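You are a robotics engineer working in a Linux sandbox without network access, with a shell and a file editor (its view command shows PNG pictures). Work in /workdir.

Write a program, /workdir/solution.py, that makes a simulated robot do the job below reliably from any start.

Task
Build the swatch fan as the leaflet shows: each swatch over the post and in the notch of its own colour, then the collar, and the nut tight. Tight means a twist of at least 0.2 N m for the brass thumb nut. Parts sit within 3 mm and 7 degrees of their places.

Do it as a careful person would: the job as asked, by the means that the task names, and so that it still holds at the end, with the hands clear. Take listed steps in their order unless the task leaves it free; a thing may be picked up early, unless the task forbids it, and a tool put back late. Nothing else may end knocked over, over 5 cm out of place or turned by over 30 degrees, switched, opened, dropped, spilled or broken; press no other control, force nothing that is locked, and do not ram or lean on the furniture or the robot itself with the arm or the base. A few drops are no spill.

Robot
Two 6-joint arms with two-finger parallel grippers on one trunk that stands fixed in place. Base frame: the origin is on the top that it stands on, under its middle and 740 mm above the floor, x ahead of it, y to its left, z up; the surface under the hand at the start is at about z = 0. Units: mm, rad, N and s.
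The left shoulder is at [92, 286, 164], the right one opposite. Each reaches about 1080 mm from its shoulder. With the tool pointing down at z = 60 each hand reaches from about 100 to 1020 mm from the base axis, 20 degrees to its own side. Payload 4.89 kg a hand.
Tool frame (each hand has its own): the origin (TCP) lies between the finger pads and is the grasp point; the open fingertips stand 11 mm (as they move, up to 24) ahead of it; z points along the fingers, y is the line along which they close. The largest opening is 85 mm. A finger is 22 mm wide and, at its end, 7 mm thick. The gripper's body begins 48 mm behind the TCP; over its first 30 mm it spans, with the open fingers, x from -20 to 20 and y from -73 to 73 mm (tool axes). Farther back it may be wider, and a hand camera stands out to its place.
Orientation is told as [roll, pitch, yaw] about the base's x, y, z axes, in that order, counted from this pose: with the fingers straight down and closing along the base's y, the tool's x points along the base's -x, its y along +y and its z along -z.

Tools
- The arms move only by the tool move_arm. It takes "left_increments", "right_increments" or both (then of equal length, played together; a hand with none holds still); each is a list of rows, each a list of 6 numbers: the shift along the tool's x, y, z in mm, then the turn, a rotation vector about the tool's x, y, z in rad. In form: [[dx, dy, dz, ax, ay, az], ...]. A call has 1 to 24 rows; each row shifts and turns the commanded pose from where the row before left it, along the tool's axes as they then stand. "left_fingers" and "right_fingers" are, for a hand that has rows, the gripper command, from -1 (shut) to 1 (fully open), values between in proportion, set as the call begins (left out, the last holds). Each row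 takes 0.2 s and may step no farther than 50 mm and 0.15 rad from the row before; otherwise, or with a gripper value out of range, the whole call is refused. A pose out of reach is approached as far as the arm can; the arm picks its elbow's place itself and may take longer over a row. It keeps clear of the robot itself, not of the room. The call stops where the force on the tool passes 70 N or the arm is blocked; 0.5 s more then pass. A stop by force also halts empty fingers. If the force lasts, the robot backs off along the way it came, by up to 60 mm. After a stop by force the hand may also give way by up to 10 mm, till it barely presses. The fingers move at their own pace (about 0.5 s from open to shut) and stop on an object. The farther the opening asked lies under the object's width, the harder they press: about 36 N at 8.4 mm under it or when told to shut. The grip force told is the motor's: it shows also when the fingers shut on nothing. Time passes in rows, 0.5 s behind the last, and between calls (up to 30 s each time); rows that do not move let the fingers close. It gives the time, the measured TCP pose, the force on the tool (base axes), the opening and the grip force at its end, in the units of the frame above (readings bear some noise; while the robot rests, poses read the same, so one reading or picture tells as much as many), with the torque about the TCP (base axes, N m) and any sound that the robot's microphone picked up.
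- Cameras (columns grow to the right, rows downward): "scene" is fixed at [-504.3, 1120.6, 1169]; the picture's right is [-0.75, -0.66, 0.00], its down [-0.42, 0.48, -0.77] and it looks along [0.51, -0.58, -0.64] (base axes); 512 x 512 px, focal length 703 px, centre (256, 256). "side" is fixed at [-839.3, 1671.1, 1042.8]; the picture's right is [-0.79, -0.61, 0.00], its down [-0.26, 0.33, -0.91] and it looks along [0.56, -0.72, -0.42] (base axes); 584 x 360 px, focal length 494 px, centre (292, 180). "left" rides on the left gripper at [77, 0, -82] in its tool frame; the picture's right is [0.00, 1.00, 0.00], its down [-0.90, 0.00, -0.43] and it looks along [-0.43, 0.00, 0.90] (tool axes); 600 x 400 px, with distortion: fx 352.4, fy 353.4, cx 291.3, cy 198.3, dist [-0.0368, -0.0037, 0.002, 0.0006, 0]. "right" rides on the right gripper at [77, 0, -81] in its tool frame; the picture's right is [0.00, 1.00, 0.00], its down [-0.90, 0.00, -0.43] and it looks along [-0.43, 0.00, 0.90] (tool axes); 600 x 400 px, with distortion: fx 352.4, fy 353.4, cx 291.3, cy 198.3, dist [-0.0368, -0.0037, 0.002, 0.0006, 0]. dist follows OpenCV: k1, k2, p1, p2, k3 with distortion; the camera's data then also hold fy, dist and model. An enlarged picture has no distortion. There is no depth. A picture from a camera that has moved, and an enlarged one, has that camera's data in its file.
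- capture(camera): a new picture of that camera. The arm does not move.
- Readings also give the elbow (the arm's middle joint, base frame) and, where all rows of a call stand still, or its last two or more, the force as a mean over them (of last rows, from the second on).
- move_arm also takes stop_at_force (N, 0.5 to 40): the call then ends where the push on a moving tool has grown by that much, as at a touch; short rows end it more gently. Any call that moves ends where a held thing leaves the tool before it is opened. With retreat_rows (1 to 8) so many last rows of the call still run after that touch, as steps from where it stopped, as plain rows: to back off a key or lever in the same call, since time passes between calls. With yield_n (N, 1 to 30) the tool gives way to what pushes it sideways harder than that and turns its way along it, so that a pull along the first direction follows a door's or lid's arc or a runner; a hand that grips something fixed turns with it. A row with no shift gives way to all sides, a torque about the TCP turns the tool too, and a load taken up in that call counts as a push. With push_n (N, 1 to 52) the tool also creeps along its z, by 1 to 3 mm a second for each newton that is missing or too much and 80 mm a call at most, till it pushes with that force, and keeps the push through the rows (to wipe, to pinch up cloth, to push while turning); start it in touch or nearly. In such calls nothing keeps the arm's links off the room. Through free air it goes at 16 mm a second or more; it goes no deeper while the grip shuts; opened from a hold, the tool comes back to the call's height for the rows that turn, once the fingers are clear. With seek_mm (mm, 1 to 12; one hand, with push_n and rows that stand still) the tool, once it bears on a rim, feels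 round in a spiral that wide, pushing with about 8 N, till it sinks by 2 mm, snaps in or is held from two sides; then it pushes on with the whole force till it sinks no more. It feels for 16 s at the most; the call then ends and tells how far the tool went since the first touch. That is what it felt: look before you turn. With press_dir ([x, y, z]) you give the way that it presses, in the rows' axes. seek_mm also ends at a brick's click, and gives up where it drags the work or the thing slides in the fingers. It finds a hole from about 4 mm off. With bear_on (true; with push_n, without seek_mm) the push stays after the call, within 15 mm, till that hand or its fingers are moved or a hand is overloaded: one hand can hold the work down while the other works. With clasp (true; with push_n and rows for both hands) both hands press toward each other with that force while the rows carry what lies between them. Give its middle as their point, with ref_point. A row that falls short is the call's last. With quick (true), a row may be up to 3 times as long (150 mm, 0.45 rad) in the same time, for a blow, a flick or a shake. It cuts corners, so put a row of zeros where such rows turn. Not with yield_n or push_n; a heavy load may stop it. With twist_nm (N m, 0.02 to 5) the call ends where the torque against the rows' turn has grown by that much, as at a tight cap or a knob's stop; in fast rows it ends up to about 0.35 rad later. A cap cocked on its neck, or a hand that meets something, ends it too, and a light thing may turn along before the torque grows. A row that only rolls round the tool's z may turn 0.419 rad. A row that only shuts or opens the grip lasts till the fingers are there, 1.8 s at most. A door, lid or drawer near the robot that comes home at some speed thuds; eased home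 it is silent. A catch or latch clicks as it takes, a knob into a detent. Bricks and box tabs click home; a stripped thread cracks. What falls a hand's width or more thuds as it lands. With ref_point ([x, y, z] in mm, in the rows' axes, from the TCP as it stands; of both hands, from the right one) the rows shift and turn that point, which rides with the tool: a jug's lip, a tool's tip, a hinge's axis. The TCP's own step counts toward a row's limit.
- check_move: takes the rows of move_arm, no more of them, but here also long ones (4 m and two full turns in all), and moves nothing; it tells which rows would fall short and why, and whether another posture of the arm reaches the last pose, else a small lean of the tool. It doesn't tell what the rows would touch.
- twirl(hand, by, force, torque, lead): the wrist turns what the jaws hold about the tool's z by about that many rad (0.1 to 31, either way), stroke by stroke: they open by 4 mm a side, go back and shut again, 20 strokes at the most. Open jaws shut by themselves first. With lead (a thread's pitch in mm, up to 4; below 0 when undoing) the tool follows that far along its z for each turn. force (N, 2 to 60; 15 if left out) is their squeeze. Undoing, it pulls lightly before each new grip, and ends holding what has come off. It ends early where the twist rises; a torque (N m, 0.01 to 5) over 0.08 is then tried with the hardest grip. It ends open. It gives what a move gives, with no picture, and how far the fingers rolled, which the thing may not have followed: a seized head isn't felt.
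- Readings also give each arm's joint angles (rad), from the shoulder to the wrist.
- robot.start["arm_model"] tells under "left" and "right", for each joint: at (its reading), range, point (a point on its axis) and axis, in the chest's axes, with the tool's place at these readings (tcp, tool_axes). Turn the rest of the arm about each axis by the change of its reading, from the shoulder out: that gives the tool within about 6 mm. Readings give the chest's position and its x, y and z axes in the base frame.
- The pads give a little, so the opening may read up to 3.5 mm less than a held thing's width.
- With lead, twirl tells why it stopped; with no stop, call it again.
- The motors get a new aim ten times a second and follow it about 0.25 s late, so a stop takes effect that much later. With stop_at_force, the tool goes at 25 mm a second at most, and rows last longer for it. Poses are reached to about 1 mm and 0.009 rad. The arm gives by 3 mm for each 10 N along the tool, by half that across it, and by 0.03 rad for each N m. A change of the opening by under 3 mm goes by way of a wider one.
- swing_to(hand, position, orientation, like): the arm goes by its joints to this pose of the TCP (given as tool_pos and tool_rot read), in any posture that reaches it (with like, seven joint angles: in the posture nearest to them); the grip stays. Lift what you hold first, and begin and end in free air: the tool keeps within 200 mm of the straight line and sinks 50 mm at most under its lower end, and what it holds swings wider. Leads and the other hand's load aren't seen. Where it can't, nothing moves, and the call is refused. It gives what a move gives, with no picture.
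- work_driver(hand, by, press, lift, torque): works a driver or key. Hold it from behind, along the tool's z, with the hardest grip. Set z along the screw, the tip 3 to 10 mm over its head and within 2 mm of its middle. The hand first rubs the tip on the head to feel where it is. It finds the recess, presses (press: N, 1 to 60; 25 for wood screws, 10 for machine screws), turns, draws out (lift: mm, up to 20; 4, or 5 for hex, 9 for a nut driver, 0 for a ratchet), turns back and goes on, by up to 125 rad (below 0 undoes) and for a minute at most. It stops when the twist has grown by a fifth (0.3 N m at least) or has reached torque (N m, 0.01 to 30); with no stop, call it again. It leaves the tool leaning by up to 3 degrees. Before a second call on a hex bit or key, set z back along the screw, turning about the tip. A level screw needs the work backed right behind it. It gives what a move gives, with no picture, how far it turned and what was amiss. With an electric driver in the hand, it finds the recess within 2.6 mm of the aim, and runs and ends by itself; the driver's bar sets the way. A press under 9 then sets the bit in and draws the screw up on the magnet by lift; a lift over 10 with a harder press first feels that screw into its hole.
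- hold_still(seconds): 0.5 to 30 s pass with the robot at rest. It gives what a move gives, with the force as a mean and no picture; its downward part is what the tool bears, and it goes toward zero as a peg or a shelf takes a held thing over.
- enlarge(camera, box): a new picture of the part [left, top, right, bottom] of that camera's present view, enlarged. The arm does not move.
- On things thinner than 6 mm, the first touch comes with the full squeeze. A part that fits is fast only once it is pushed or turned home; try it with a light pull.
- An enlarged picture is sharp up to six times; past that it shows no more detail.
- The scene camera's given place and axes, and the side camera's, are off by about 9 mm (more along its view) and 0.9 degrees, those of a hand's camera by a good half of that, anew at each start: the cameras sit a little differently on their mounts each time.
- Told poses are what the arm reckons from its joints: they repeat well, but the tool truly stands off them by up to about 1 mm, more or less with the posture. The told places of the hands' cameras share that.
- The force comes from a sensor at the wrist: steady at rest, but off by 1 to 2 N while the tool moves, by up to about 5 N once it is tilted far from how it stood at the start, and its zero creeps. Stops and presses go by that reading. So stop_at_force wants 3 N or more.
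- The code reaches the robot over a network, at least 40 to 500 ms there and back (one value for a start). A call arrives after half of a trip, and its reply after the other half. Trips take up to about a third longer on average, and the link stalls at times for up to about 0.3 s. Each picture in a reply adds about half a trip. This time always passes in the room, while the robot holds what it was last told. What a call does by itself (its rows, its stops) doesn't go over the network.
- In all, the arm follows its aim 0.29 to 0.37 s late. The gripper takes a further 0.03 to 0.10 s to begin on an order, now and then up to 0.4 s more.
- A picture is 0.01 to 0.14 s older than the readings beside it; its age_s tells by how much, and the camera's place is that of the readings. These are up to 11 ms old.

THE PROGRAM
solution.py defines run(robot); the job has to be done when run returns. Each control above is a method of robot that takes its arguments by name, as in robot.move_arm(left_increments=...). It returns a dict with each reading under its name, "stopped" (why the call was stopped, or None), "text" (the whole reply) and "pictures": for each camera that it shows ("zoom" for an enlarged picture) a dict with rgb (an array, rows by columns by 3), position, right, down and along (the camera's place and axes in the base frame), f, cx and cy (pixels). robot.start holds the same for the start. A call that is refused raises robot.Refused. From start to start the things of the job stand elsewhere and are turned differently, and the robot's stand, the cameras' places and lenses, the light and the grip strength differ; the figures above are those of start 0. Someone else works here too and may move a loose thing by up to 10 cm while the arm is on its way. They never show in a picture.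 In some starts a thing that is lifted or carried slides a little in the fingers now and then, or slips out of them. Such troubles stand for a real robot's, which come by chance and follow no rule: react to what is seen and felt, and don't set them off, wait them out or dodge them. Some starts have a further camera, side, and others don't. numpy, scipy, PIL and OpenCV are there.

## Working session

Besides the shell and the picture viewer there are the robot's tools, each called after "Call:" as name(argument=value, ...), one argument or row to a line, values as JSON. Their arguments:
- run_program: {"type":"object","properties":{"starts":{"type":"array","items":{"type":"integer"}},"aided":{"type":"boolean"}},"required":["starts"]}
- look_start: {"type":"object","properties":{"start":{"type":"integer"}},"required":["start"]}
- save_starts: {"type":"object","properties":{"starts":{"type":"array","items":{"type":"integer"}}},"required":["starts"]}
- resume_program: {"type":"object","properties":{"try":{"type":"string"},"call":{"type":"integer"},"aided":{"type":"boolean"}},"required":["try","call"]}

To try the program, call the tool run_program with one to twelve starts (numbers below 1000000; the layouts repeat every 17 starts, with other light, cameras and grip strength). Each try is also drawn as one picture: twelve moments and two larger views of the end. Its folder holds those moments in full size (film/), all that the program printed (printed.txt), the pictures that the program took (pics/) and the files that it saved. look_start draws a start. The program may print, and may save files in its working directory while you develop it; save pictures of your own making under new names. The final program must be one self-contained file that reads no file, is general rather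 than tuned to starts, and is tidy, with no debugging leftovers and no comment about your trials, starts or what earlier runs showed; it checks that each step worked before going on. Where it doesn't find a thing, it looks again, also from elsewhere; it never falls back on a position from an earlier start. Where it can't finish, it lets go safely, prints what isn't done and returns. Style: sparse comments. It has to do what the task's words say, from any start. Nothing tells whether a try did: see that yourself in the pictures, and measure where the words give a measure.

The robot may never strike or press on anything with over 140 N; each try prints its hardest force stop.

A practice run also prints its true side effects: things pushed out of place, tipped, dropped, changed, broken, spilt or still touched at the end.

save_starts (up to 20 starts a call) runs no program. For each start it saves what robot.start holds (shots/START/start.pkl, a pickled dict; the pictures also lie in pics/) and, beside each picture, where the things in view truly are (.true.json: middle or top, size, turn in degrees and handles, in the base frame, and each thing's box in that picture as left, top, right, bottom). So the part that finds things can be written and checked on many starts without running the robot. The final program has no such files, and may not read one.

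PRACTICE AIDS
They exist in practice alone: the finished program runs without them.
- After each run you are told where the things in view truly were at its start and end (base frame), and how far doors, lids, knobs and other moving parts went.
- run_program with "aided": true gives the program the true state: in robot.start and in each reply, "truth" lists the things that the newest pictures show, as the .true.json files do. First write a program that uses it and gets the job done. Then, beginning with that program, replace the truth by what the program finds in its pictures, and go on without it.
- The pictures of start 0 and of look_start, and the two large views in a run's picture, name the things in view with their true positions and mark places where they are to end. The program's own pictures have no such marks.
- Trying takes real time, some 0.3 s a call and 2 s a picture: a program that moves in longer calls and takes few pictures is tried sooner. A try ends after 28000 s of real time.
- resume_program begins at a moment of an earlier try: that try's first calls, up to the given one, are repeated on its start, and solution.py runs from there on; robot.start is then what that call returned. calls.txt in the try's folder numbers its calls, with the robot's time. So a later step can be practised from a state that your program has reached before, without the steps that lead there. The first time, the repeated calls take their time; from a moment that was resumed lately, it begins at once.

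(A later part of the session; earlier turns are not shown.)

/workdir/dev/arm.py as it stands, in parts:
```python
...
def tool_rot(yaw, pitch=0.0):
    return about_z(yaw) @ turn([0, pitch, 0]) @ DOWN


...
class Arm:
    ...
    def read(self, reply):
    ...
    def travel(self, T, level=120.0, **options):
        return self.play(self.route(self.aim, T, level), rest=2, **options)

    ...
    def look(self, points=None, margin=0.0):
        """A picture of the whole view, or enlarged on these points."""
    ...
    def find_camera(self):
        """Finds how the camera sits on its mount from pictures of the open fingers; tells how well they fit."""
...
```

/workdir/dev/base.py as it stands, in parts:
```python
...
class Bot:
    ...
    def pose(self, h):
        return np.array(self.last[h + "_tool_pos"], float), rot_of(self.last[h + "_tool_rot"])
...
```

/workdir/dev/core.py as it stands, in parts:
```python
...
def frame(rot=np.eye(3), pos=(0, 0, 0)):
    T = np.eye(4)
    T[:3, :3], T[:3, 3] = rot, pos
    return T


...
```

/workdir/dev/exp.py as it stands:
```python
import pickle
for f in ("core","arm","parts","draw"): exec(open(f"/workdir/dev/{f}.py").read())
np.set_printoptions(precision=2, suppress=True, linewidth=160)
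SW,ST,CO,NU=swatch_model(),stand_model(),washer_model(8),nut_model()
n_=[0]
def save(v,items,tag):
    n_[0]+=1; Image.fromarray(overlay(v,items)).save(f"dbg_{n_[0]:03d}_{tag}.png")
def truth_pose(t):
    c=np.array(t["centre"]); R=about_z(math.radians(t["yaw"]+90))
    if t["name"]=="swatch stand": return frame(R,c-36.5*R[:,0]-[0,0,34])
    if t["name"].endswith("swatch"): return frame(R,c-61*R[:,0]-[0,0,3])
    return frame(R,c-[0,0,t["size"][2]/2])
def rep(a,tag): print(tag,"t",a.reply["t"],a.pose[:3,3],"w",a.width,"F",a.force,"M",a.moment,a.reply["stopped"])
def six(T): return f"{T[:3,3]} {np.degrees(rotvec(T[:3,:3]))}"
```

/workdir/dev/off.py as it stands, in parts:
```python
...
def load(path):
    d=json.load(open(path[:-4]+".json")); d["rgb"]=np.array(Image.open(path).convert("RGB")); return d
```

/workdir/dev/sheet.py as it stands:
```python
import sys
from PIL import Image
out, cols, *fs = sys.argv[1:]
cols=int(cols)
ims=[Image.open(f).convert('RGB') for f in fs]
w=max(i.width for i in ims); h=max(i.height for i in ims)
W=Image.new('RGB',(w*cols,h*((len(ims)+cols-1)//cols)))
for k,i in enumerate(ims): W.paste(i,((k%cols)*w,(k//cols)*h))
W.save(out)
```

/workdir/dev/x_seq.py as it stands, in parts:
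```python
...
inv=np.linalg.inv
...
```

Call:
run_program(
  starts=[12],
  aided=true,
)

```text
start 12: the program ran to its end; ended at 303 s after 168 calls; force stops 0; side effects: fan nut is still touched; picture: runs/019_start12/film.png
truly, at the start (base frame, mm): swatch stand middle [297.0, 10.0, 40.0], turned 30.0 degrees; red swatch middle [337.0, -214.0, 18.0], turned -88.0 degrees; orange swatch middle [322.0, 226.0, 18.0], turned -88.0 degrees; yellow swatch middle [341.0, -334.0, 18.0], turned -88.0 degrees; green swatch middle [320.0, 286.0, 18.0], turned -88.0 degrees; blue swatch middle [339.0, -274.0, 18.0], turned -88.0 degrees; purple swatch middle [324.0, 166.0, 18.0], turned -88.0 degrees; steel collar middle [154.0, 181.0, 10.0], turned 140.0 degrees; brass thumb nut middle [393.0, -173.0, 13.0], turned -13.0 degrees; swatch fan leaflet middle [593.0, -76.0, 133.0], turned -91.0 degrees; grey work board middle [299.0, -25.0, 8.0], turned -88.0 degrees
truly, at the end (base frame, mm): swatch stand middle [297.0, 11.0, 40.0], turned 30.0 degrees; red swatch middle [254.0, -11.0, 27.0], turned 80.0 degrees; orange swatch middle [262.0, 10.0, 32.0], turned 60.0 degrees; yellow swatch middle [276.0, 26.0, 37.0], turned 40.0 degrees; green swatch middle [294.0, 37.0, 42.0], turned 20.0 degrees; blue swatch middle [315.0, 40.0, 47.0], turned 0.0 degrees; purple swatch middle [337.0, 36.0, 52.0], turned -21.0 degrees; steel collar middle [154.0, 181.0, 10.0], turned 140.0 degrees; brass thumb nut middle [316.0, -20.0, 80.0], turned 19.0 degrees; grey work board middle [299.0, -25.0, 8.0], turned -88.0 degrees; swatch fan leaflet middle [593.0, -76.0, 133.0], turned -91.0 degrees
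0.01 -0.06  0.01] [0.   0.01 0.03] 0.39 post [ 0.29 -0.34  0.  ] 0.68
    over [-0.51 -0.37 71.98] F [1.   0.21 0.6 ] 
    to 47 [-0.5  -0.52 51.78] F [ 0.4 -0.2  0.6] stopped in row 5 (right hand): the force on the tool changed
    wiggle [-0.17 -0.04 51.77] F [-0.1   0.51  3.  ] 
    to 47 [-0.2  -0.02 51.37] F [-1.3   0.29 -0.8 ] stopped in row 4 (right hand): the force on the tool changed
    wiggle [-0.23 -0.03 50.11] F [-1.2  0.6  0.1] 
    to 47 [-0.1   0.07 47.07] F [ 0.3 -0.2  0.1] 
    to 42.0 [-0.2   0.05 41.67] F [ 0.2 -0.1  0.9] 
    to 36.0 [-0.3  -0.16 38.77] F [0.1 0.1 1.3] stopped in row 9 (right hand): the force on the tool changed
 placed [-0.16  0.55  0.57] [ 0.05 -0.77 -0.34] 0.33425641627360597
===== purple [261.87 164.41  15.93] [ 0.02 -0.09  2.13] 0.7880057616181476
shut t 227.2 [292.12 165.02  38.98] w 11.9 F [-0.6 -0.4  0.3] M [ 0.03 -0.09 -0.02] None
 held aside [ 0.01 -0.5   0.5 ] [-0.01  0.14  0.13] 0.7 11.9
 stand moved [-0.27  1.02  0.01] [ 0.    0.   -0.39] 0.39 post [ 0.57 -0.53  0.  ] 0.55
    over [ 0.17  0.35 71.98] F [0.19 0.07 1.  ] 
    to 47 [-0.04  0.07 51.68] F [0.09 0.04 1.4 ] stopped in row 5 (right hand): the force on the tool changed
    wiggle [ 0.07 -0.08 51.64] F [ 0.93 -0.5   2.9 ] 
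    to 47 [-0.   -0.04 47.08] F [-0.26  0.12  0.7 ] 
    to 41.0 [ 0.07 -0.16 43.68] F [0.01 0.54 1.5 ] stopped in row 9 (right hand): the force on the tool changed
 placed [-0.14 -0.48  1.67] [ 0.11 -0.16 -0.07] 0.42487910734999473
===== collar [153.3  181.9    6.67] [ 0.08 -0.01 68.45] 0.8899065489621506
shut t 268.4 [167.61 168.17 112.8 ] w 0.0 F [-0.2  0.1  0.2] M [-0.04 -0.04  0.  ] None
 held aside [-0.86 -3.81 -0.04] [-0.21 -1.07 -0.  ] 0.24 0.0
 stand moved [-0.23 -0.25  0.01] [0.   0.   0.57] 0.4 post [ 0.06 -0.03  0.  ] 0.73
    over [ 1.26  0.3  71.83] F [ 0.29 -0.13 -0.1 ] 
    to 52.0 [ 0.49  0.05 52.13] F [-0.5   0.04  0.4 ] 
    to 46.0 [ 0.42  0.11 45.93] F [-0.49 -0.1  -0.1 ] 
 placed [-1.05 -0.38 -4.27] [0.44 0.23 0.05] 0.7025983219908685
===== nut [ 392.19 -172.18    6.93] [0.02 0.04 2.41] 0.8146243282886738
shut t 293.4 [ 392.65 -171.78   33.24] w 24.8 F [-0.8  0.1 -0.1] M [-0.03 -0.09 -0.02] None
 held aside [ 0.09  0.38 -0.25] [ 0.4   0.51 -0.1 ] 0.64 24.8
 stand moved [-0.02 -0.13 -0.01] [-0.01  0.    0.08] 0.3 post [-0.06 -0.08  0.  ] 0.38
    over [ 0.63  0.4  72.08] F [-0.4  -0.45 -0.8 ] 
    nut down [ 0.65  0.12 67.98] F [ 0.18  0.51 -0.7 ] stopped in row 10 (right hand): the force on the tool change
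```

```bash
cd /workdir; head -60 runs/019_start12/printed.txt | cut -c1-130; ls runs/019_start12/ | tr '\n' ' '; tail -22 runs/019_start12/calls.txt | tr '\n' ';'
```

```text
cam 0.9735955131483508
stand [313.87 -20.82   6.21] [  0.13   0.12 119.58] 0.4817324069113012
===== red [ 274.88 -215.43   15.97] [ 0.02 -0.09  1.88] 0.7680407609834873
shut t 25.2 [ 305.03 -214.44   38.58] w 11.9 F [ 0.3 -0.1  0.8] M [0.   0.03 0.02] None
 held aside [ 0.04 -0.05  0.08] [-0.07 -0.07  0.09] 0.8 11.9
 stand moved [-0.16 -0.2   0.06] [ 0.01 -0.02  0.05] 0.58 post [-0.01 -0.01  0.  ] 0.71
    over [ 0.18 -0.44 71.64] F [ 0.44  0.39 -0.1 ] 
    to 47 [-0.08 -0.68 52.  ] F [-0.13  0.18  0.9 ] stopped in row 5 (right hand): the force on the tool changed
    wiggle [ 0.04 -0.57 50.64] F [-0.62  0.09  0.8 ] 
    to 47 [ 0.03 -0.57 47.24] F [-0.1  -0.02 -0.4 ] 
    to 22.0 [ 0.12 -0.36 22.04] F [-0.25  0.26  0.  ] 
    to 16.0 [-0.07 -0.67 19.2 ] F [-0.5   0.52  1.  ] stopped in row 8 (right hand): the force on the tool changed
 placed [-0.37 -0.28  2.  ] [-0.04 -1.3  -0.13] 0.6395654745582051
===== orange [259.41 224.45  15.73] [ 0.02 -0.11  1.9 ] 0.765056036133234
shut t 70.2 [288.76 225.59  38.23] w 11.9 F [-0.2 -0.6  0.7] M [ 0.06 -0.01 -0.01] None
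 held aside [-0.54  0.04  0.42] [-0.12  0.3   0.08] 0.73 11.9
 stand moved [ 0.42 -0.1   0.01] [-0.01 -0.    0.02] 0.57 post [0.11 0.02 0.  ] 0.64
    over [ 0.19 -0.17 71.46] F [ 0.32 -0.16 -0.3 ] 
    to 47 [ 0.06  0.1  46.26] F [-0.34  0.38  0.2 ] 
    to 27.0 [-0.28 -0.22 26.06] F [0.09 0.05 0.2 ] 
    to 21.0 [-0.23 -0.31 23.96] F [-0.17 -0.1   1.  ] stopped in row 7 (right hand): the force on the tool changed
 placed [-0.33 -0.01  1.72] [ 0.22 -0.4  -0.13] 0.4572597173161276
===== yellow [ 279.04 -335.33   16.15] [ 0.03 -0.11  1.96] 0.7198207461550383
shut t 110.0 [ 309.41 -334.64   38.47] w 11.9 F [-0.3 -0.5  0.9] M [ 0.07 -0.03 -0.01] None
 held aside [ 0.01 -0.54  0.85] [-0.07 -0.09  0.11] 0.59 11.9
 stand moved [-0.28 -0.08  0.01] [ 0.    0.01 -0.05] 0.49 post [ 0.11 -0.04  0.  ] 0.62
    over [-0.02  0.3  72.07] F [ 0.4   0.32 -0.1 ] 
    to 47 [ 0.19 -0.08 51.87] F [-0.69  0.58  0.6 ] stopped in row 5 (right hand): the force on the tool changed
    wiggle [ 0.11 -0.02 50.77] F [0.12 0.94 0.1 ] 
    to 47 [-0.16 -0.2  47.07] F [-0.1   0.35  0.4 ] 
    to 32.0 [-0.19 -0.23 31.27] F [-0.33 -0.24  0.9 ] 
    to 26.0 [-0.11 -0.3  29.77] F [-0.4   0.46  1.  ] stopped in row 7 (right hand): the force on the tool changed
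 placed [-0.09  0.05  0.21] [-0.07  0.16 -0.03] 0.30454356589559783
===== green [257.57 284.47  15.9 ] [ 0.01 -0.09  1.78] 0.856191122398285
shut t 150.8 [287.41 285.03  39.05] w 11.9 F [-0.3 -0.1  0.6] M [ 0.02 -0.05  0.  ] None
 held aside [ 0.1  -0.61  0.31] [-0.44  0.12  0.47] 0.69 11.9
 stand moved [-0.64  0.23  0.  ] [0.   0.   0.14] 0.41 post [ 0.38 -0.14  0.  ] 0.51
    over [-0.05 -0.14 71.8 ] F [ 0.41 -0.04  0.7 ] 
    to 47 [ 0.04  0.08 46.3 ] F [-0.91  0.12  0.4 ] 
    to 37.0 [ 0.15 -0.21 35.8 ] F [-0.09  0.35 -0.4 ] 
    to 31.0 [ 0.23 -0.15 33.36] F [-0.02 -0.94  1.7 ] stopped in row 8 (right hand): the force on the tool changed
 placed [0.08 0.04 1.45] [ 0.26 -0.01  0.13] 0.4616743009345997
===== blue [ 276.94 -275.37   15.78] [ 0.02 -0.09  1.89] 0.7639361789819853
shut t 186.1 [ 307.88 -274.5    38.46] w 11.9 F [ 0.1 -0.3  1.1] M [0.04 0.04 0.02] None
 held aside [ 0.15 -0.26 -0.02] [-0.04 -0.35  0.06] 0.68 11.9
 stand moved [ 0.01 -0.06  0.01] [0.   0.01 0.03] 0.39 post [ 0.29 -0.34  0.  ] 0.68
    over [-0.51 -0.37 71.98] F [1.   0.21 0.6 ] 
    to 47 [-0.5  -0.52 51.78] F [ 0.4 -0.2  0.6] stopped in row 5 (right hand): the force on the tool changed
    wiggle [-0.17 -0.04 51.77] F [-0.1   0.51  3.  ] 
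    to 47 [-0.2  -0.02 51.37] F [-1.3   0.29 -0.8 ] stopped in row 4 (right hand): the force on the tool changed
    wiggle [-0.23 -0.03 50.11] F [-1.2  0.6  0.1] 
    to 47 [-0.1   0.07 47.07] F [ 0.3 -0.2  0.1] 
    to 42.0 [-0.2   0.05 41.67] F [ 0.2 -0.1  0.9] 
    to 36.0 [-0.3  -0.16 38.77] F [0.1 0.1 1.3] stopped in row 9 (right hand): the force on the tool changed
 placed [-0.16  0.55  0.57] [ 0.05 -0.77 -0.34] 0.33425641627360597
===== purple [261.87 164.41  15.93] [ 0.02 -0.09  2.13] 0.7880057616181476
shut t 227.2 [292.12 165.02  38.98] w 11.9 F [-0.6 -0.4  0.3] M [ 0.03 -0.09 -0.02] None
 held aside [ 0.01 -0.5   0.5 ] [-0.01  0.14  0.13] 0.7 11.9
 stand moved [-0.27  1.02  0.01] [ 0.    0.   -0.39] 0.39 post [ 0.57 -0.53  0.  ] 0.55
    over [ 0.17  0.35 71.98] F [0.19 0.07 1.  ] 
calls.txt dbg_001_pick.png dbg_002_aside.png dbg_003_aside.png dbg_004_seated.png dbg_005_pick.png dbg_006_aside.png dbg_007_aside.png dbg_008_seated.png dbg_009_pick.png dbg_010_aside.png dbg_011_aside.png dbg_012_seated.png dbg_013_pick.png dbg_014_aside.png dbg_015_aside.png dbg_016_seated.png dbg_017_pick.png dbg_018_aside.png dbg_019_aside.png dbg_020_seated.png dbg_021_pick.png dbg_022_aside.png dbg_023_aside.png dbg_024_seated.png dbg_025_pick.png dbg_026_aside.png dbg_027_aside.png dbg_028_seated.png dbg_029_pick.png dbg_030_aside.png dbg_031_aside.png dbg_032_nut.png film film.png pics printed.txt solution.py state.pkl 147 272.9 s capture;148 273.0 s enlarge;149 275.3 s move_arm;150 278.2 s move_arm;151 281.0 s move_arm;152 281.0 s capture;153 282.8 s move_arm;154 284.1 s move_arm;155 284.2 s capture;156 285.8 s move_arm;157 288.5 s move_arm;158 288.6 s enlarge;159 290.2 s move_arm;160 291.9 s move_arm;161 293.4 s move_arm;162 294.7 s move_arm;163 297.6 s move_arm;164 297.7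 s capture;165 297.8 s enlarge;166 300.1 s move_arm;167 302.8 s move_arm;168 302.8 s enlarge;
```

View /workdir/runs/019_start12/film.png

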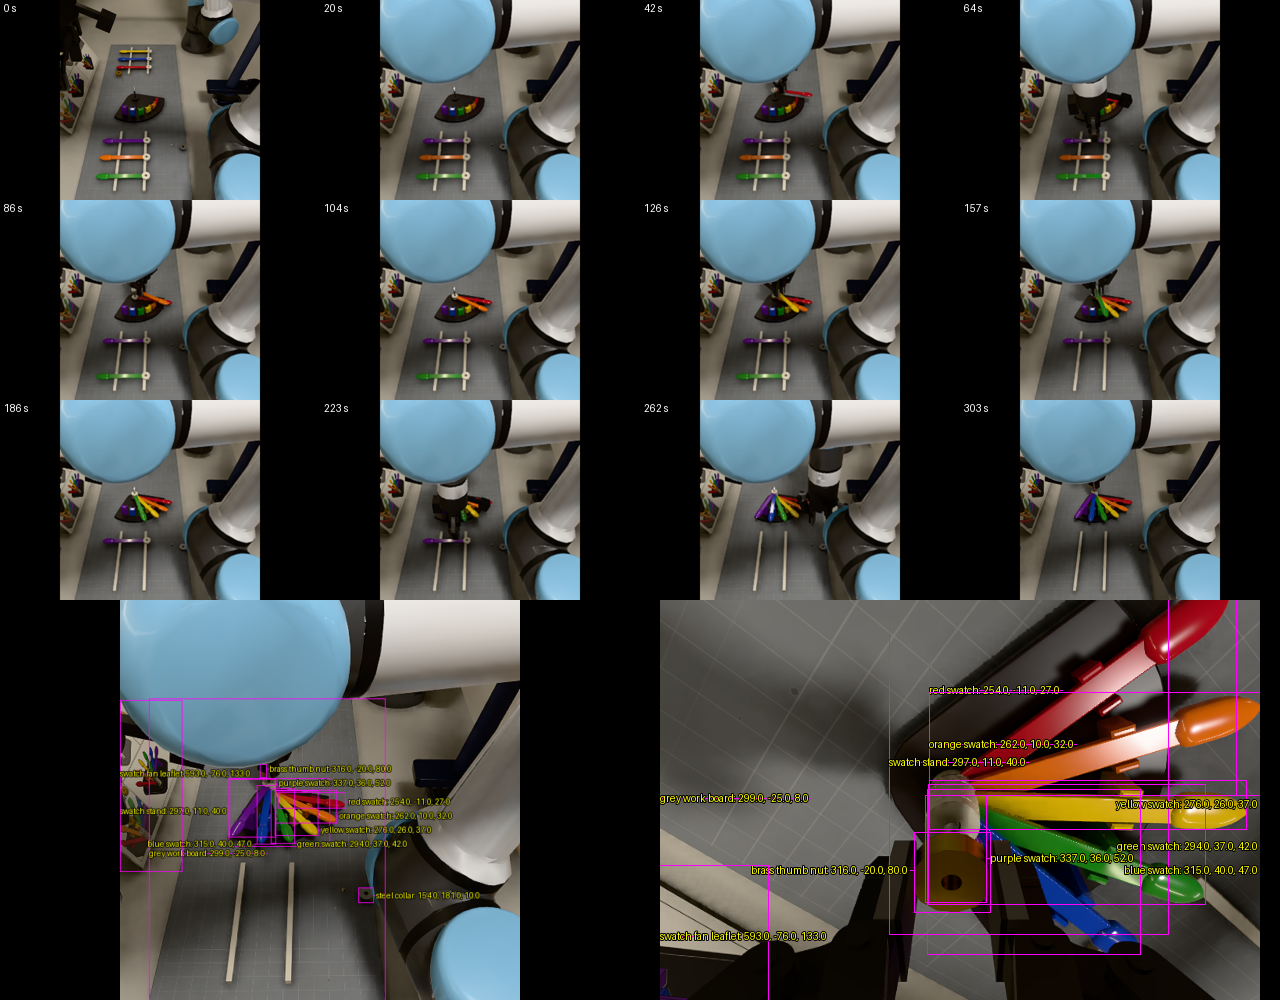

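```bash
cd /workdir
cat > solution.py <<'EOF'
exec(open("/workdir/dev/exp.py").read())
def run(robot):
    def show(r,tag):
        t=[l for l in r["text"].split("\n") if not l.startswith(("left_","chest","right_elbow"))]
        print(tag," | ".join(t))
        z=robot.enlarge(camera="right",box=[141,110,441,310]); Image.fromarray(z["pictures"]["zoom"]["rgb"]).save(f"z_{tag}.png")
        print("   truth",[(t["name"],t["centre"],t["yaw"]) for t in z["truth"] if "nut" in t["name"] or "stand" in t["name"]])
    show(robot.hold_still(seconds=0.5),"0")
    show(robot.twirl(hand="right",by=3,lead=1.0),"1")
    show(robot.twirl(hand="right",by=6.3,lead=1.0),"2")
    show(robot.twirl(hand="right",by=25,lead=1.0),"3")
EOF
```

```text
(no output)
```

Call:
resume_program(
  try="019_start12",
  call=168,
  aided=true,
)

```text
start 12: the program ran to its end; ended at 414 s after 8 calls; force stops 0; side effects: none; picture: runs/020_start12/film.png
truly, at the start (base frame, mm): swatch stand middle [297.0, 10.0, 40.0], turned 30.0 degrees; red swatch middle [337.0, -214.0, 18.0], turned -88.0 degrees; orange swatch middle [322.0, 226.0, 18.0], turned -88.0 degrees; yellow swatch middle [341.0, -334.0, 18.0], turned -88.0 degrees; green swatch middle [320.0, 286.0, 18.0], turned -88.0 degrees; blue swatch middle [339.0, -274.0, 18.0], turned -88.0 degrees; purple swatch middle [324.0, 166.0, 18.0], turned -88.0 degrees; steel collar middle [154.0, 181.0, 10.0], turned 140.0 degrees; brass thumb nut middle [393.0, -173.0, 13.0], turned -13.0 degrees; swatch fan leaflet middle [593.0, -76.0, 133.0], turned -91.0 degrees; grey work board middle [299.0, -25.0, 8.0], turned -88.0 degrees
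truly, at the end (base frame, mm): swatch stand middle [297.0, 9.0, 40.0], turned 29.0 degrees; red swatch middle [254.0, -12.0, 27.0], turned 79.0 degrees; orange swatch middle [262.0, 9.0, 32.0], turned 59.0 degrees; yellow swatch middle [277.0, 25.0, 37.0], turned 39.0 degrees; green swatch middle [295.0, 35.0, 42.0], turned 19.0 degrees; blue swatch middle [316.0, 38.0, 47.0], turned -1.0 degrees; purple swatch middle [337.0, 34.0, 52.0], turned -21.0 degrees; steel collar middle [154.0, 181.0, 10.0], turned 140.0 degrees; brass thumb nut middle [314.0, -23.0, 70.0], turned -88.0 degrees; grey work board middle [299.0, -25.0, 8.0], turned -88.0 degrees; swatch fan leaflet middle [593.0, -76.0, 133.0], turned -91.0 degrees
0 t: 303.9 | right_tool_pos: [315.7, -19.9, 101.0] | right_tool_rot: [-0.007, -0.011, 0.723] | right_force: [-0.4, 0.6, -0.5] | right_mean force: [-0.22, 0.48, -0.34] | right_moment: [-0.08, -0.05, -0.01] | right_width: 24.1 | right_gripper_force: 24.8 | right_joint angles: [0.721, 0.112, 0.0, 2.133, 2.255, 1.578, -0.002] | stops so far: 1
   truth [('swatch stand', [297.0, 11.0, 40.0], 30.0), ('brass thumb nut', [316.0, -20.0, 80.0], 19.0)]
1 t: 320.6 | right_tool_pos: [314.2, -21.2, 100.8] | right_tool_rot: [0.0, -0.021, -0.188] | right_force: [-0.7, 0.0, 0.1] | right_mean force: [-0.2, 0.07, 0.06] | right_moment: [-0.03, -0.07, -0.01] | right_width: 36.7 | right_gripper_force: 0.1 | right_joint angles: [0.724, 0.108, 0.0, 2.138, 2.26, 1.587, 0.913] | stops so far: 1 | fingers rolled: 3.002 | strokes: 3
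   truth [('swatch stand', [297.0, 10.0, 40.0], 30.0), ('brass thumb nut', [315.0, -21.0, 74.0], -153.0)]
2 t: 350.1 | right_tool_pos: [314.5, -21.1, 99.8] | right_tool_rot: [0.0, -0.018, -0.201] | right_force: [-0.6, 0.0, -0.4] | right_mean force: [-0.07, 0.12, -0.26] | right_moment: [-0.02, -0.08, -0.01] | right_width: 38.5 | right_gripper_force: 0.0 | right_joint angles: [0.723, 0.11, 0.0, 2.138, 2.26, 1.585, 0.923] | stops so far: 1 | fingers rolled: 6.301 | strokes: 4
   truth [('swatch stand', [297.0, 10.0, 40.0], 30.0), ('brass thumb nut', [315.0, -21.0, 73.0], -155.0)]
3 t: 414.1 | right_tool_pos: [314.0, -22.6, 97.4] | right_tool_rot: [0.016, -0.004, -1.941] | right_force: [-0.1, 0.1, -0.5] | right_mean force: [-0.05, 0.19, -0.44] | right_moment: [-0.04, 0.0, -0.01] | right_width: 38.5 | right_gripper_force: 0.0 | right_joint angles: [0.723, 0.113, 0.0, 2.14, 2.258, 1.587, 2.662] | stops so far: 1 | fingers rolled: 17.453 | strokes: 7
   truth [('swatch stand', [297.0, 9.0, 40.0], 29.0), ('brass thumb nut', [314.0, -23.0, 70.0], -88.0)]
```

```bash
cd /workdir; python dev/sheet.py /tmp/s.png 2 runs/020_start12/z_*.png
```

```text
(no output)
```

View /tmp/s.png

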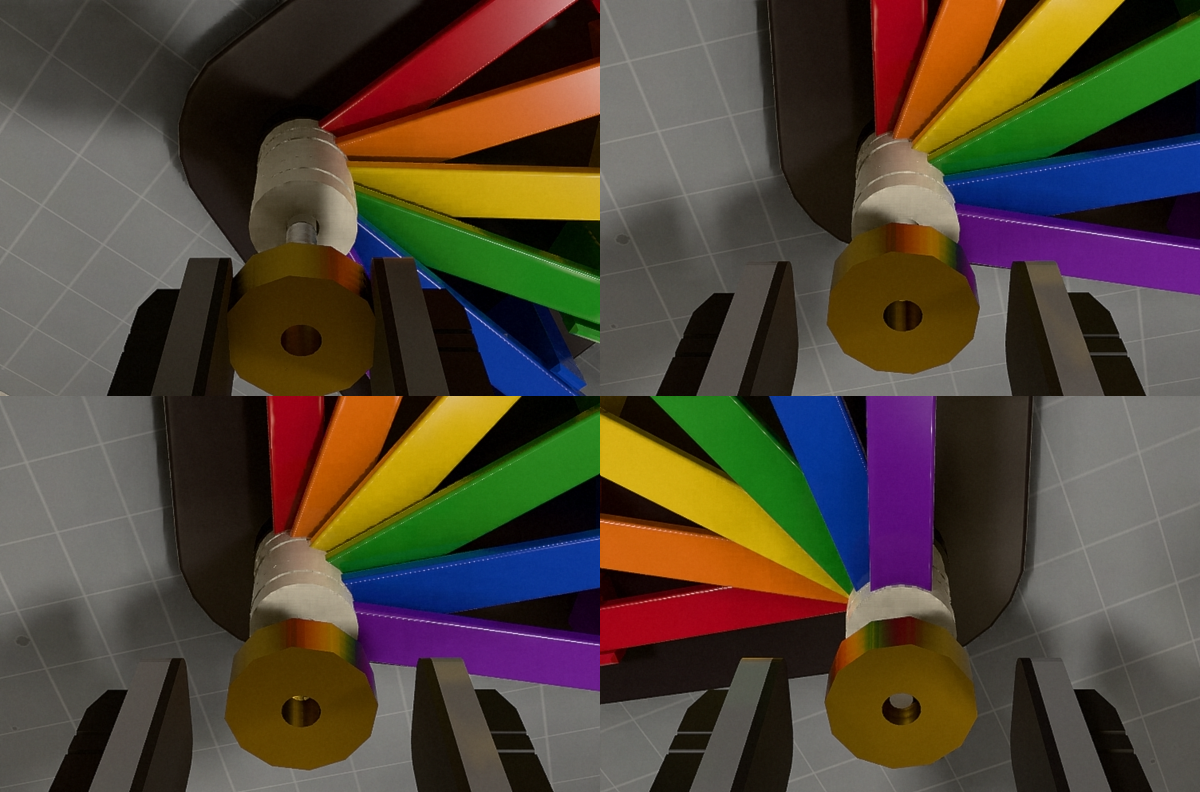

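```bash
cd /workdir
python - <<'EOF'
import pickle,numpy as np
np.set_printoptions(precision=2,suppress=True,linewidth=200)
for s in range(17):
    S=pickle.load(open(f'shots/{s}/start.pkl','rb'))
    print(s,np.round(S['left_tool_pos']),np.round(S['left_tool_rot'],1),np.round(S['right_tool_pos']),np.round(S['right_tool_rot'],1),'scene',np.round(S['pictures']['scene']['position']), 'side' in S['pictures'] and np.round(S['pictures']['side']['position']), S['arm_model']['right']['point'][0])
print(S['arm_model']['right'])
EOF
```

```text
0 [588. 410. 275.] [0. 0. 0.] [559. -46. 272.] [0. 0. 0.] scene [-504. 1121. 1169.] [-839. 1671. 1043.] [60.0, -420.0, 0.0]
1 [631. 449. 254.] [ 0. -0.  0.] [ 547. -119.  306.] [-0.  0.  0.] scene [-468.  891. 1351.] [ -61.  -11. 1374.] [60.0, -420.0, 0.0]
2 [471. -60. 275.] [0. 0. 0.] [ 378. -415.  335.] [ 0. -0.  0.] scene [ -158. -1088.   920.] [ 86. 114. 920.] [60.0, -420.0, 0.0]
3 [508. 443. 309.] [-0.  0.  0.] [553. -95. 307.] [ 0. -0.  0.] scene [167. 820. 692.] [ -26.  400. 1383.] [60.0, -420.0, 0.0]
4 [540. 473. 293.] [0. 0. 0.] [379. -86. 338.] [0. 0. 0.] scene [-93. -10. 832.] [-147. -587. 1222.] [60.0, -420.0, 0.0]
5 [451. 434. 296.] [0. 0. 0.] [387. -35. 339.] [ 0. -0.  0.] scene [  61.  286. 1008.] [-343.  810.  914.] [60.0, -420.0, 0.0]
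6 [516. 584. 288.] [0. 0. 0.] [560. -26. 304.] [0. 0. 0.] scene [-678. 1588. 1435.] [186. 876. 717.] [60.0, -420.0, 0.0]
7 [365. 515. 251.] [ 0. -0.  0.] [388.  24. 321.] [0. 0. 0.] scene [310. 893. 694.] [  50.  224. 1070.] [60.0, -420.0, 0.0]
8 [586. 358. 286.] [-0.  0.  0.] [ 372. -112.  343.] [ 0.  0. -0.] scene [-200. -573. 1150.] [ 78. 662. 688.] [60.0, -420.0, 0.0]
9 [515. 222. 313.] [0. 0. 0.] [ 339. -190.  345.] [0. 0. 0.] scene [ 235.  787. 1028.] [-118.   38. 1340.] [60.0, -420.0, 0.0]
10 [490. 349. 259.] [0. 0. 0.] [634. -84. 246.] [0. 0. 0.] scene [ 78. 669. 624.] [-102. -439.  698.] [60.0, -420.0, 0.0]
11 [413. 234. 348.] [ 0.  0. -0.] [ 526. -196.  251.] [0. 0. 0.] scene [-112.  247.  850.] [-461.  545. 1444.] [60.0, -420.0, 0.0]
12 [393. 268. 350.] [ 0.  0. -0.] [557. -66. 285.] [0. 0. 0.] scene [225. 665. 648.] [-344. 1155. 1023.] [60.0, -420.0, 0.0]
13 [424. 214. 347.] [0. 0. 0.] [ 530. -183.  289.] [ 0.  0. -0.] scene [ 58. 390. 782.] [-211.  828. 1329.] [60.0, -420.0, 0.0]
14 [272. 389. 351.] [ 0. -0.  0.] [472.  50. 225.] [0. 0. 0.] scene [-148.  723.  645.] [-412. 1301. 1043.] [60.0, -420.0, 0.0]
15 [419. 222. 339.] [0. 0. 0.] [ 514. -226.  274.] [0. 0. 0.] scene [  10.  789. 1099.] [  78. -151. 1045.] [60.0, -420.0, 0.0]
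16 [690. 385. 267.] [0. 0. 0.] [ 550. -111.  259.] [0. 0. 0.] scene [-187.  790.  997.] [  79.   60. 1057.] [60.0, -420.0, 0.0]
{'at': [0.32917, 0.18867, 0.0, 1.5879, 1.77692, 1.57115, 0.32899], 'range': [[-2.96706, 2.96706], [-1.65806, 1.95477], [0.0, 0.0], [0.03491, 2.86234], [-1.15192, 4.76475], [-2.96706, 2.96706], [-3.05433, 3.05433]], 'point': [[60.0, -420.0, 0.0], [15.4, -289.4, 0.0], [15.4, -289.4, 0.0], [133.2, -387.6, 417.5], [496.3, -263.6, 337.4], [455.3, -143.4, 337.4], [549.9, -111.1, 237.4]], 'axis': [[0.0, 0.0, 1.0], [-0.3232, 0.9463, 0.0], [0.0, 0.0, 0.0], [-0.3232, 0.9463, 0.0], [0.3232, -0.9463, 0.0], [-0.9463, -0.3232, -0.0002], [0.0003, -0.0003, -1.0]], 'slides': [False, False, False, False, False, False, False], 'tcp': [550.0, -111.1, 95.3], 'tool_axes': [[-1.0, -0.0001, -0.0003], [-0.0001, 1.0, -0.0003], [0.0003, -0.0003, -1.0]]}
```

```bash
cd /workdir; ls shots/2/pics | tr '\n' ' '; python dev/sheet.py /tmp/s.png 3 shots/0/pics/*side.png shots/2/pics/*side.png shots/2/pics/*scene.png shots/14/pics/*side.png shots/7/pics/*side.png shots/6/pics/*scene.png
```

```text
000_left.json 000_left.png 000_left.true.json 000_right.json 000_right.png 000_right.true.json 000_scene.json 000_scene.png 000_scene.true.json 000_side.json 000_side.png 000_side.true.json 
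```

View /tmp/s.png

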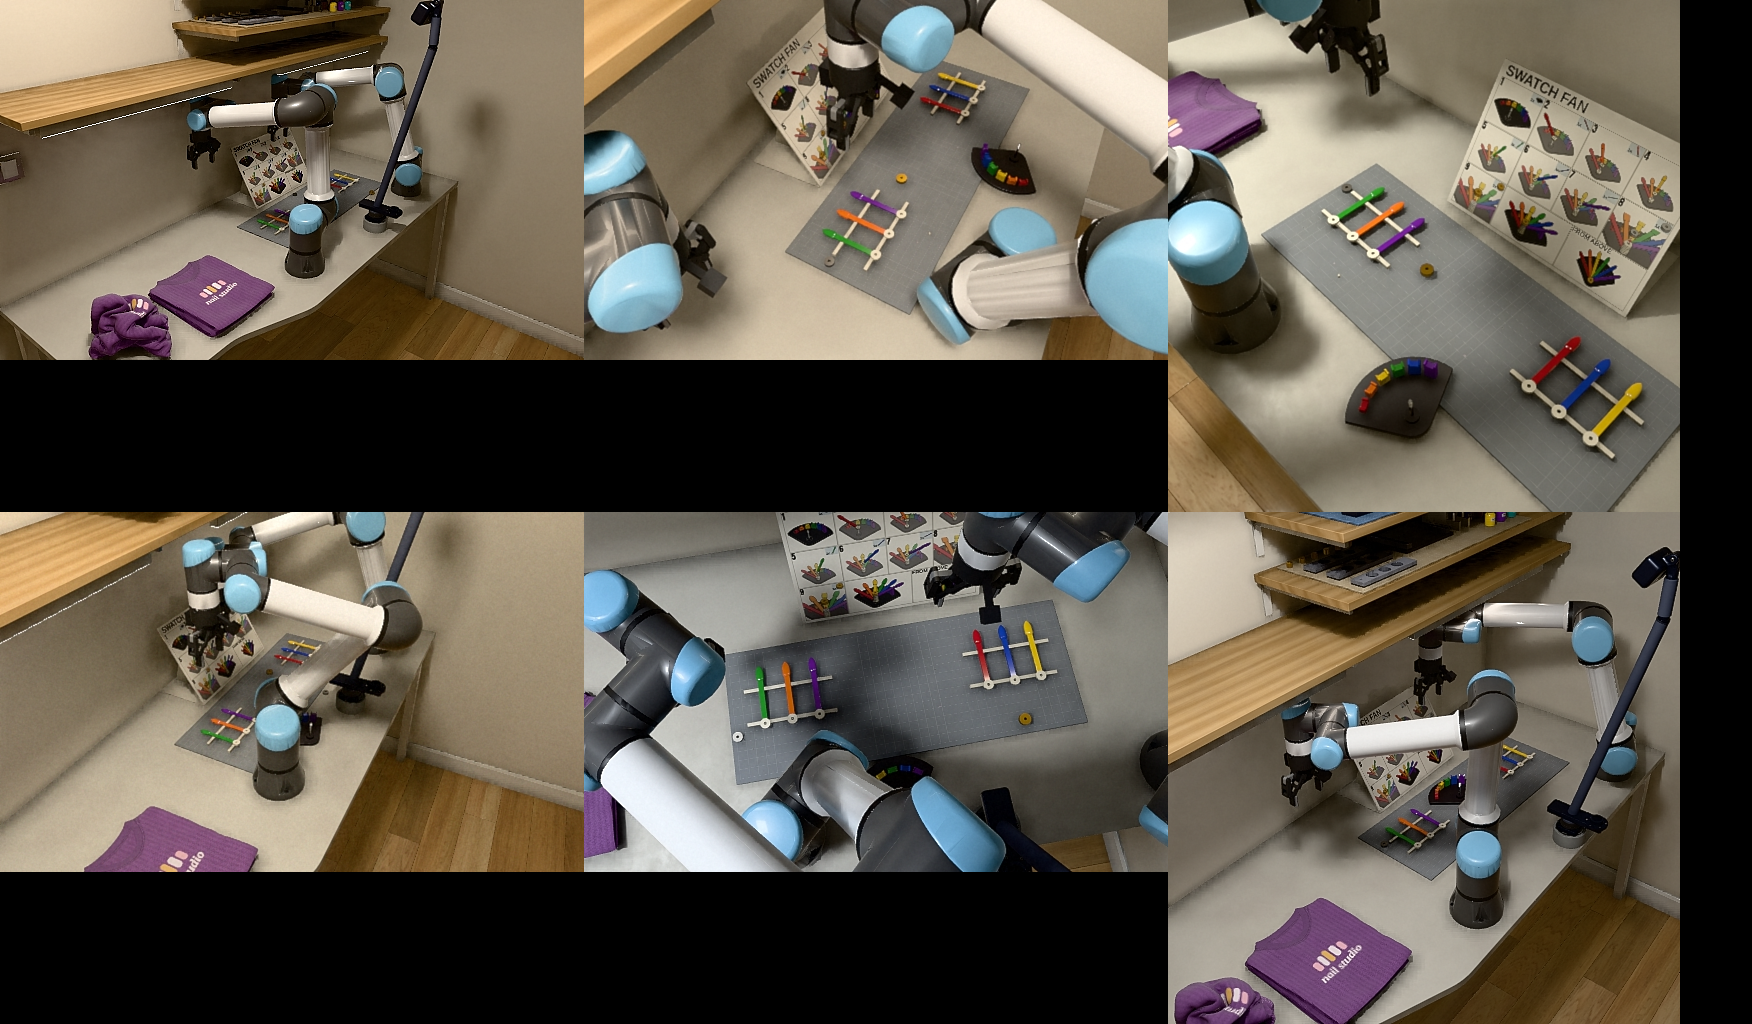

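```bash
cd /workdir; cat > solution.py <<'EOF'
exec(open("/workdir/dev/exp.py").read())
class Spy:
    def __init__(s,r): s.r=r; s.start=r.start; s.last=None
    def __getattr__(s,n):
        def f(**k):
            o=getattr(s.r,n)(**k)
            if n in("capture","enlarge"): s.last=o
            return o
        return f
def run(robot):
    robot=Spy(robot)
    arms={s:Arm(robot,s) for s in ("left","right")}
    out=[]
    far=any(t["centre"][1]<-600 and "swatch" in t["name"] for t in robot.start["truth"])
    plan=[("left",200),("right",-200)]+([("right",-500),("right",-750)] if far else [])
    if arms["left"].pose[1,3]<100: pass
    else: plan=[plan[1],plan[0]]+plan[2:]
    done=set()
    for side,y in plan:
        a=arms[side]
        for x,z,p in ((330,290,0),(280,270,.44)) if y>-300 else ((400,290,0),(330,270,.44)):
            ok=a.travel(frame(tool_rot(0,p),[x,y,z]),level=0)
            if side not in done: print(side,"cam",round(a.find_camera(),2),six(np.linalg.inv(a.nominal)@a.camera)); done.add(side)
            v=a.look(); print(side,y,p,ok,a.reply["stopped"],a.reply[side+"_elbow"])
            out.append(dict(pic=robot.last["pictures"][side],mount=np.linalg.inv(a.nominal)@a.camera,pose=a.pose,width=a.width,truth=robot.last["truth"],side=side))
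    pickle.dump(out,open("survey.pkl","wb"))
EOF
```

```text
(no output)
```

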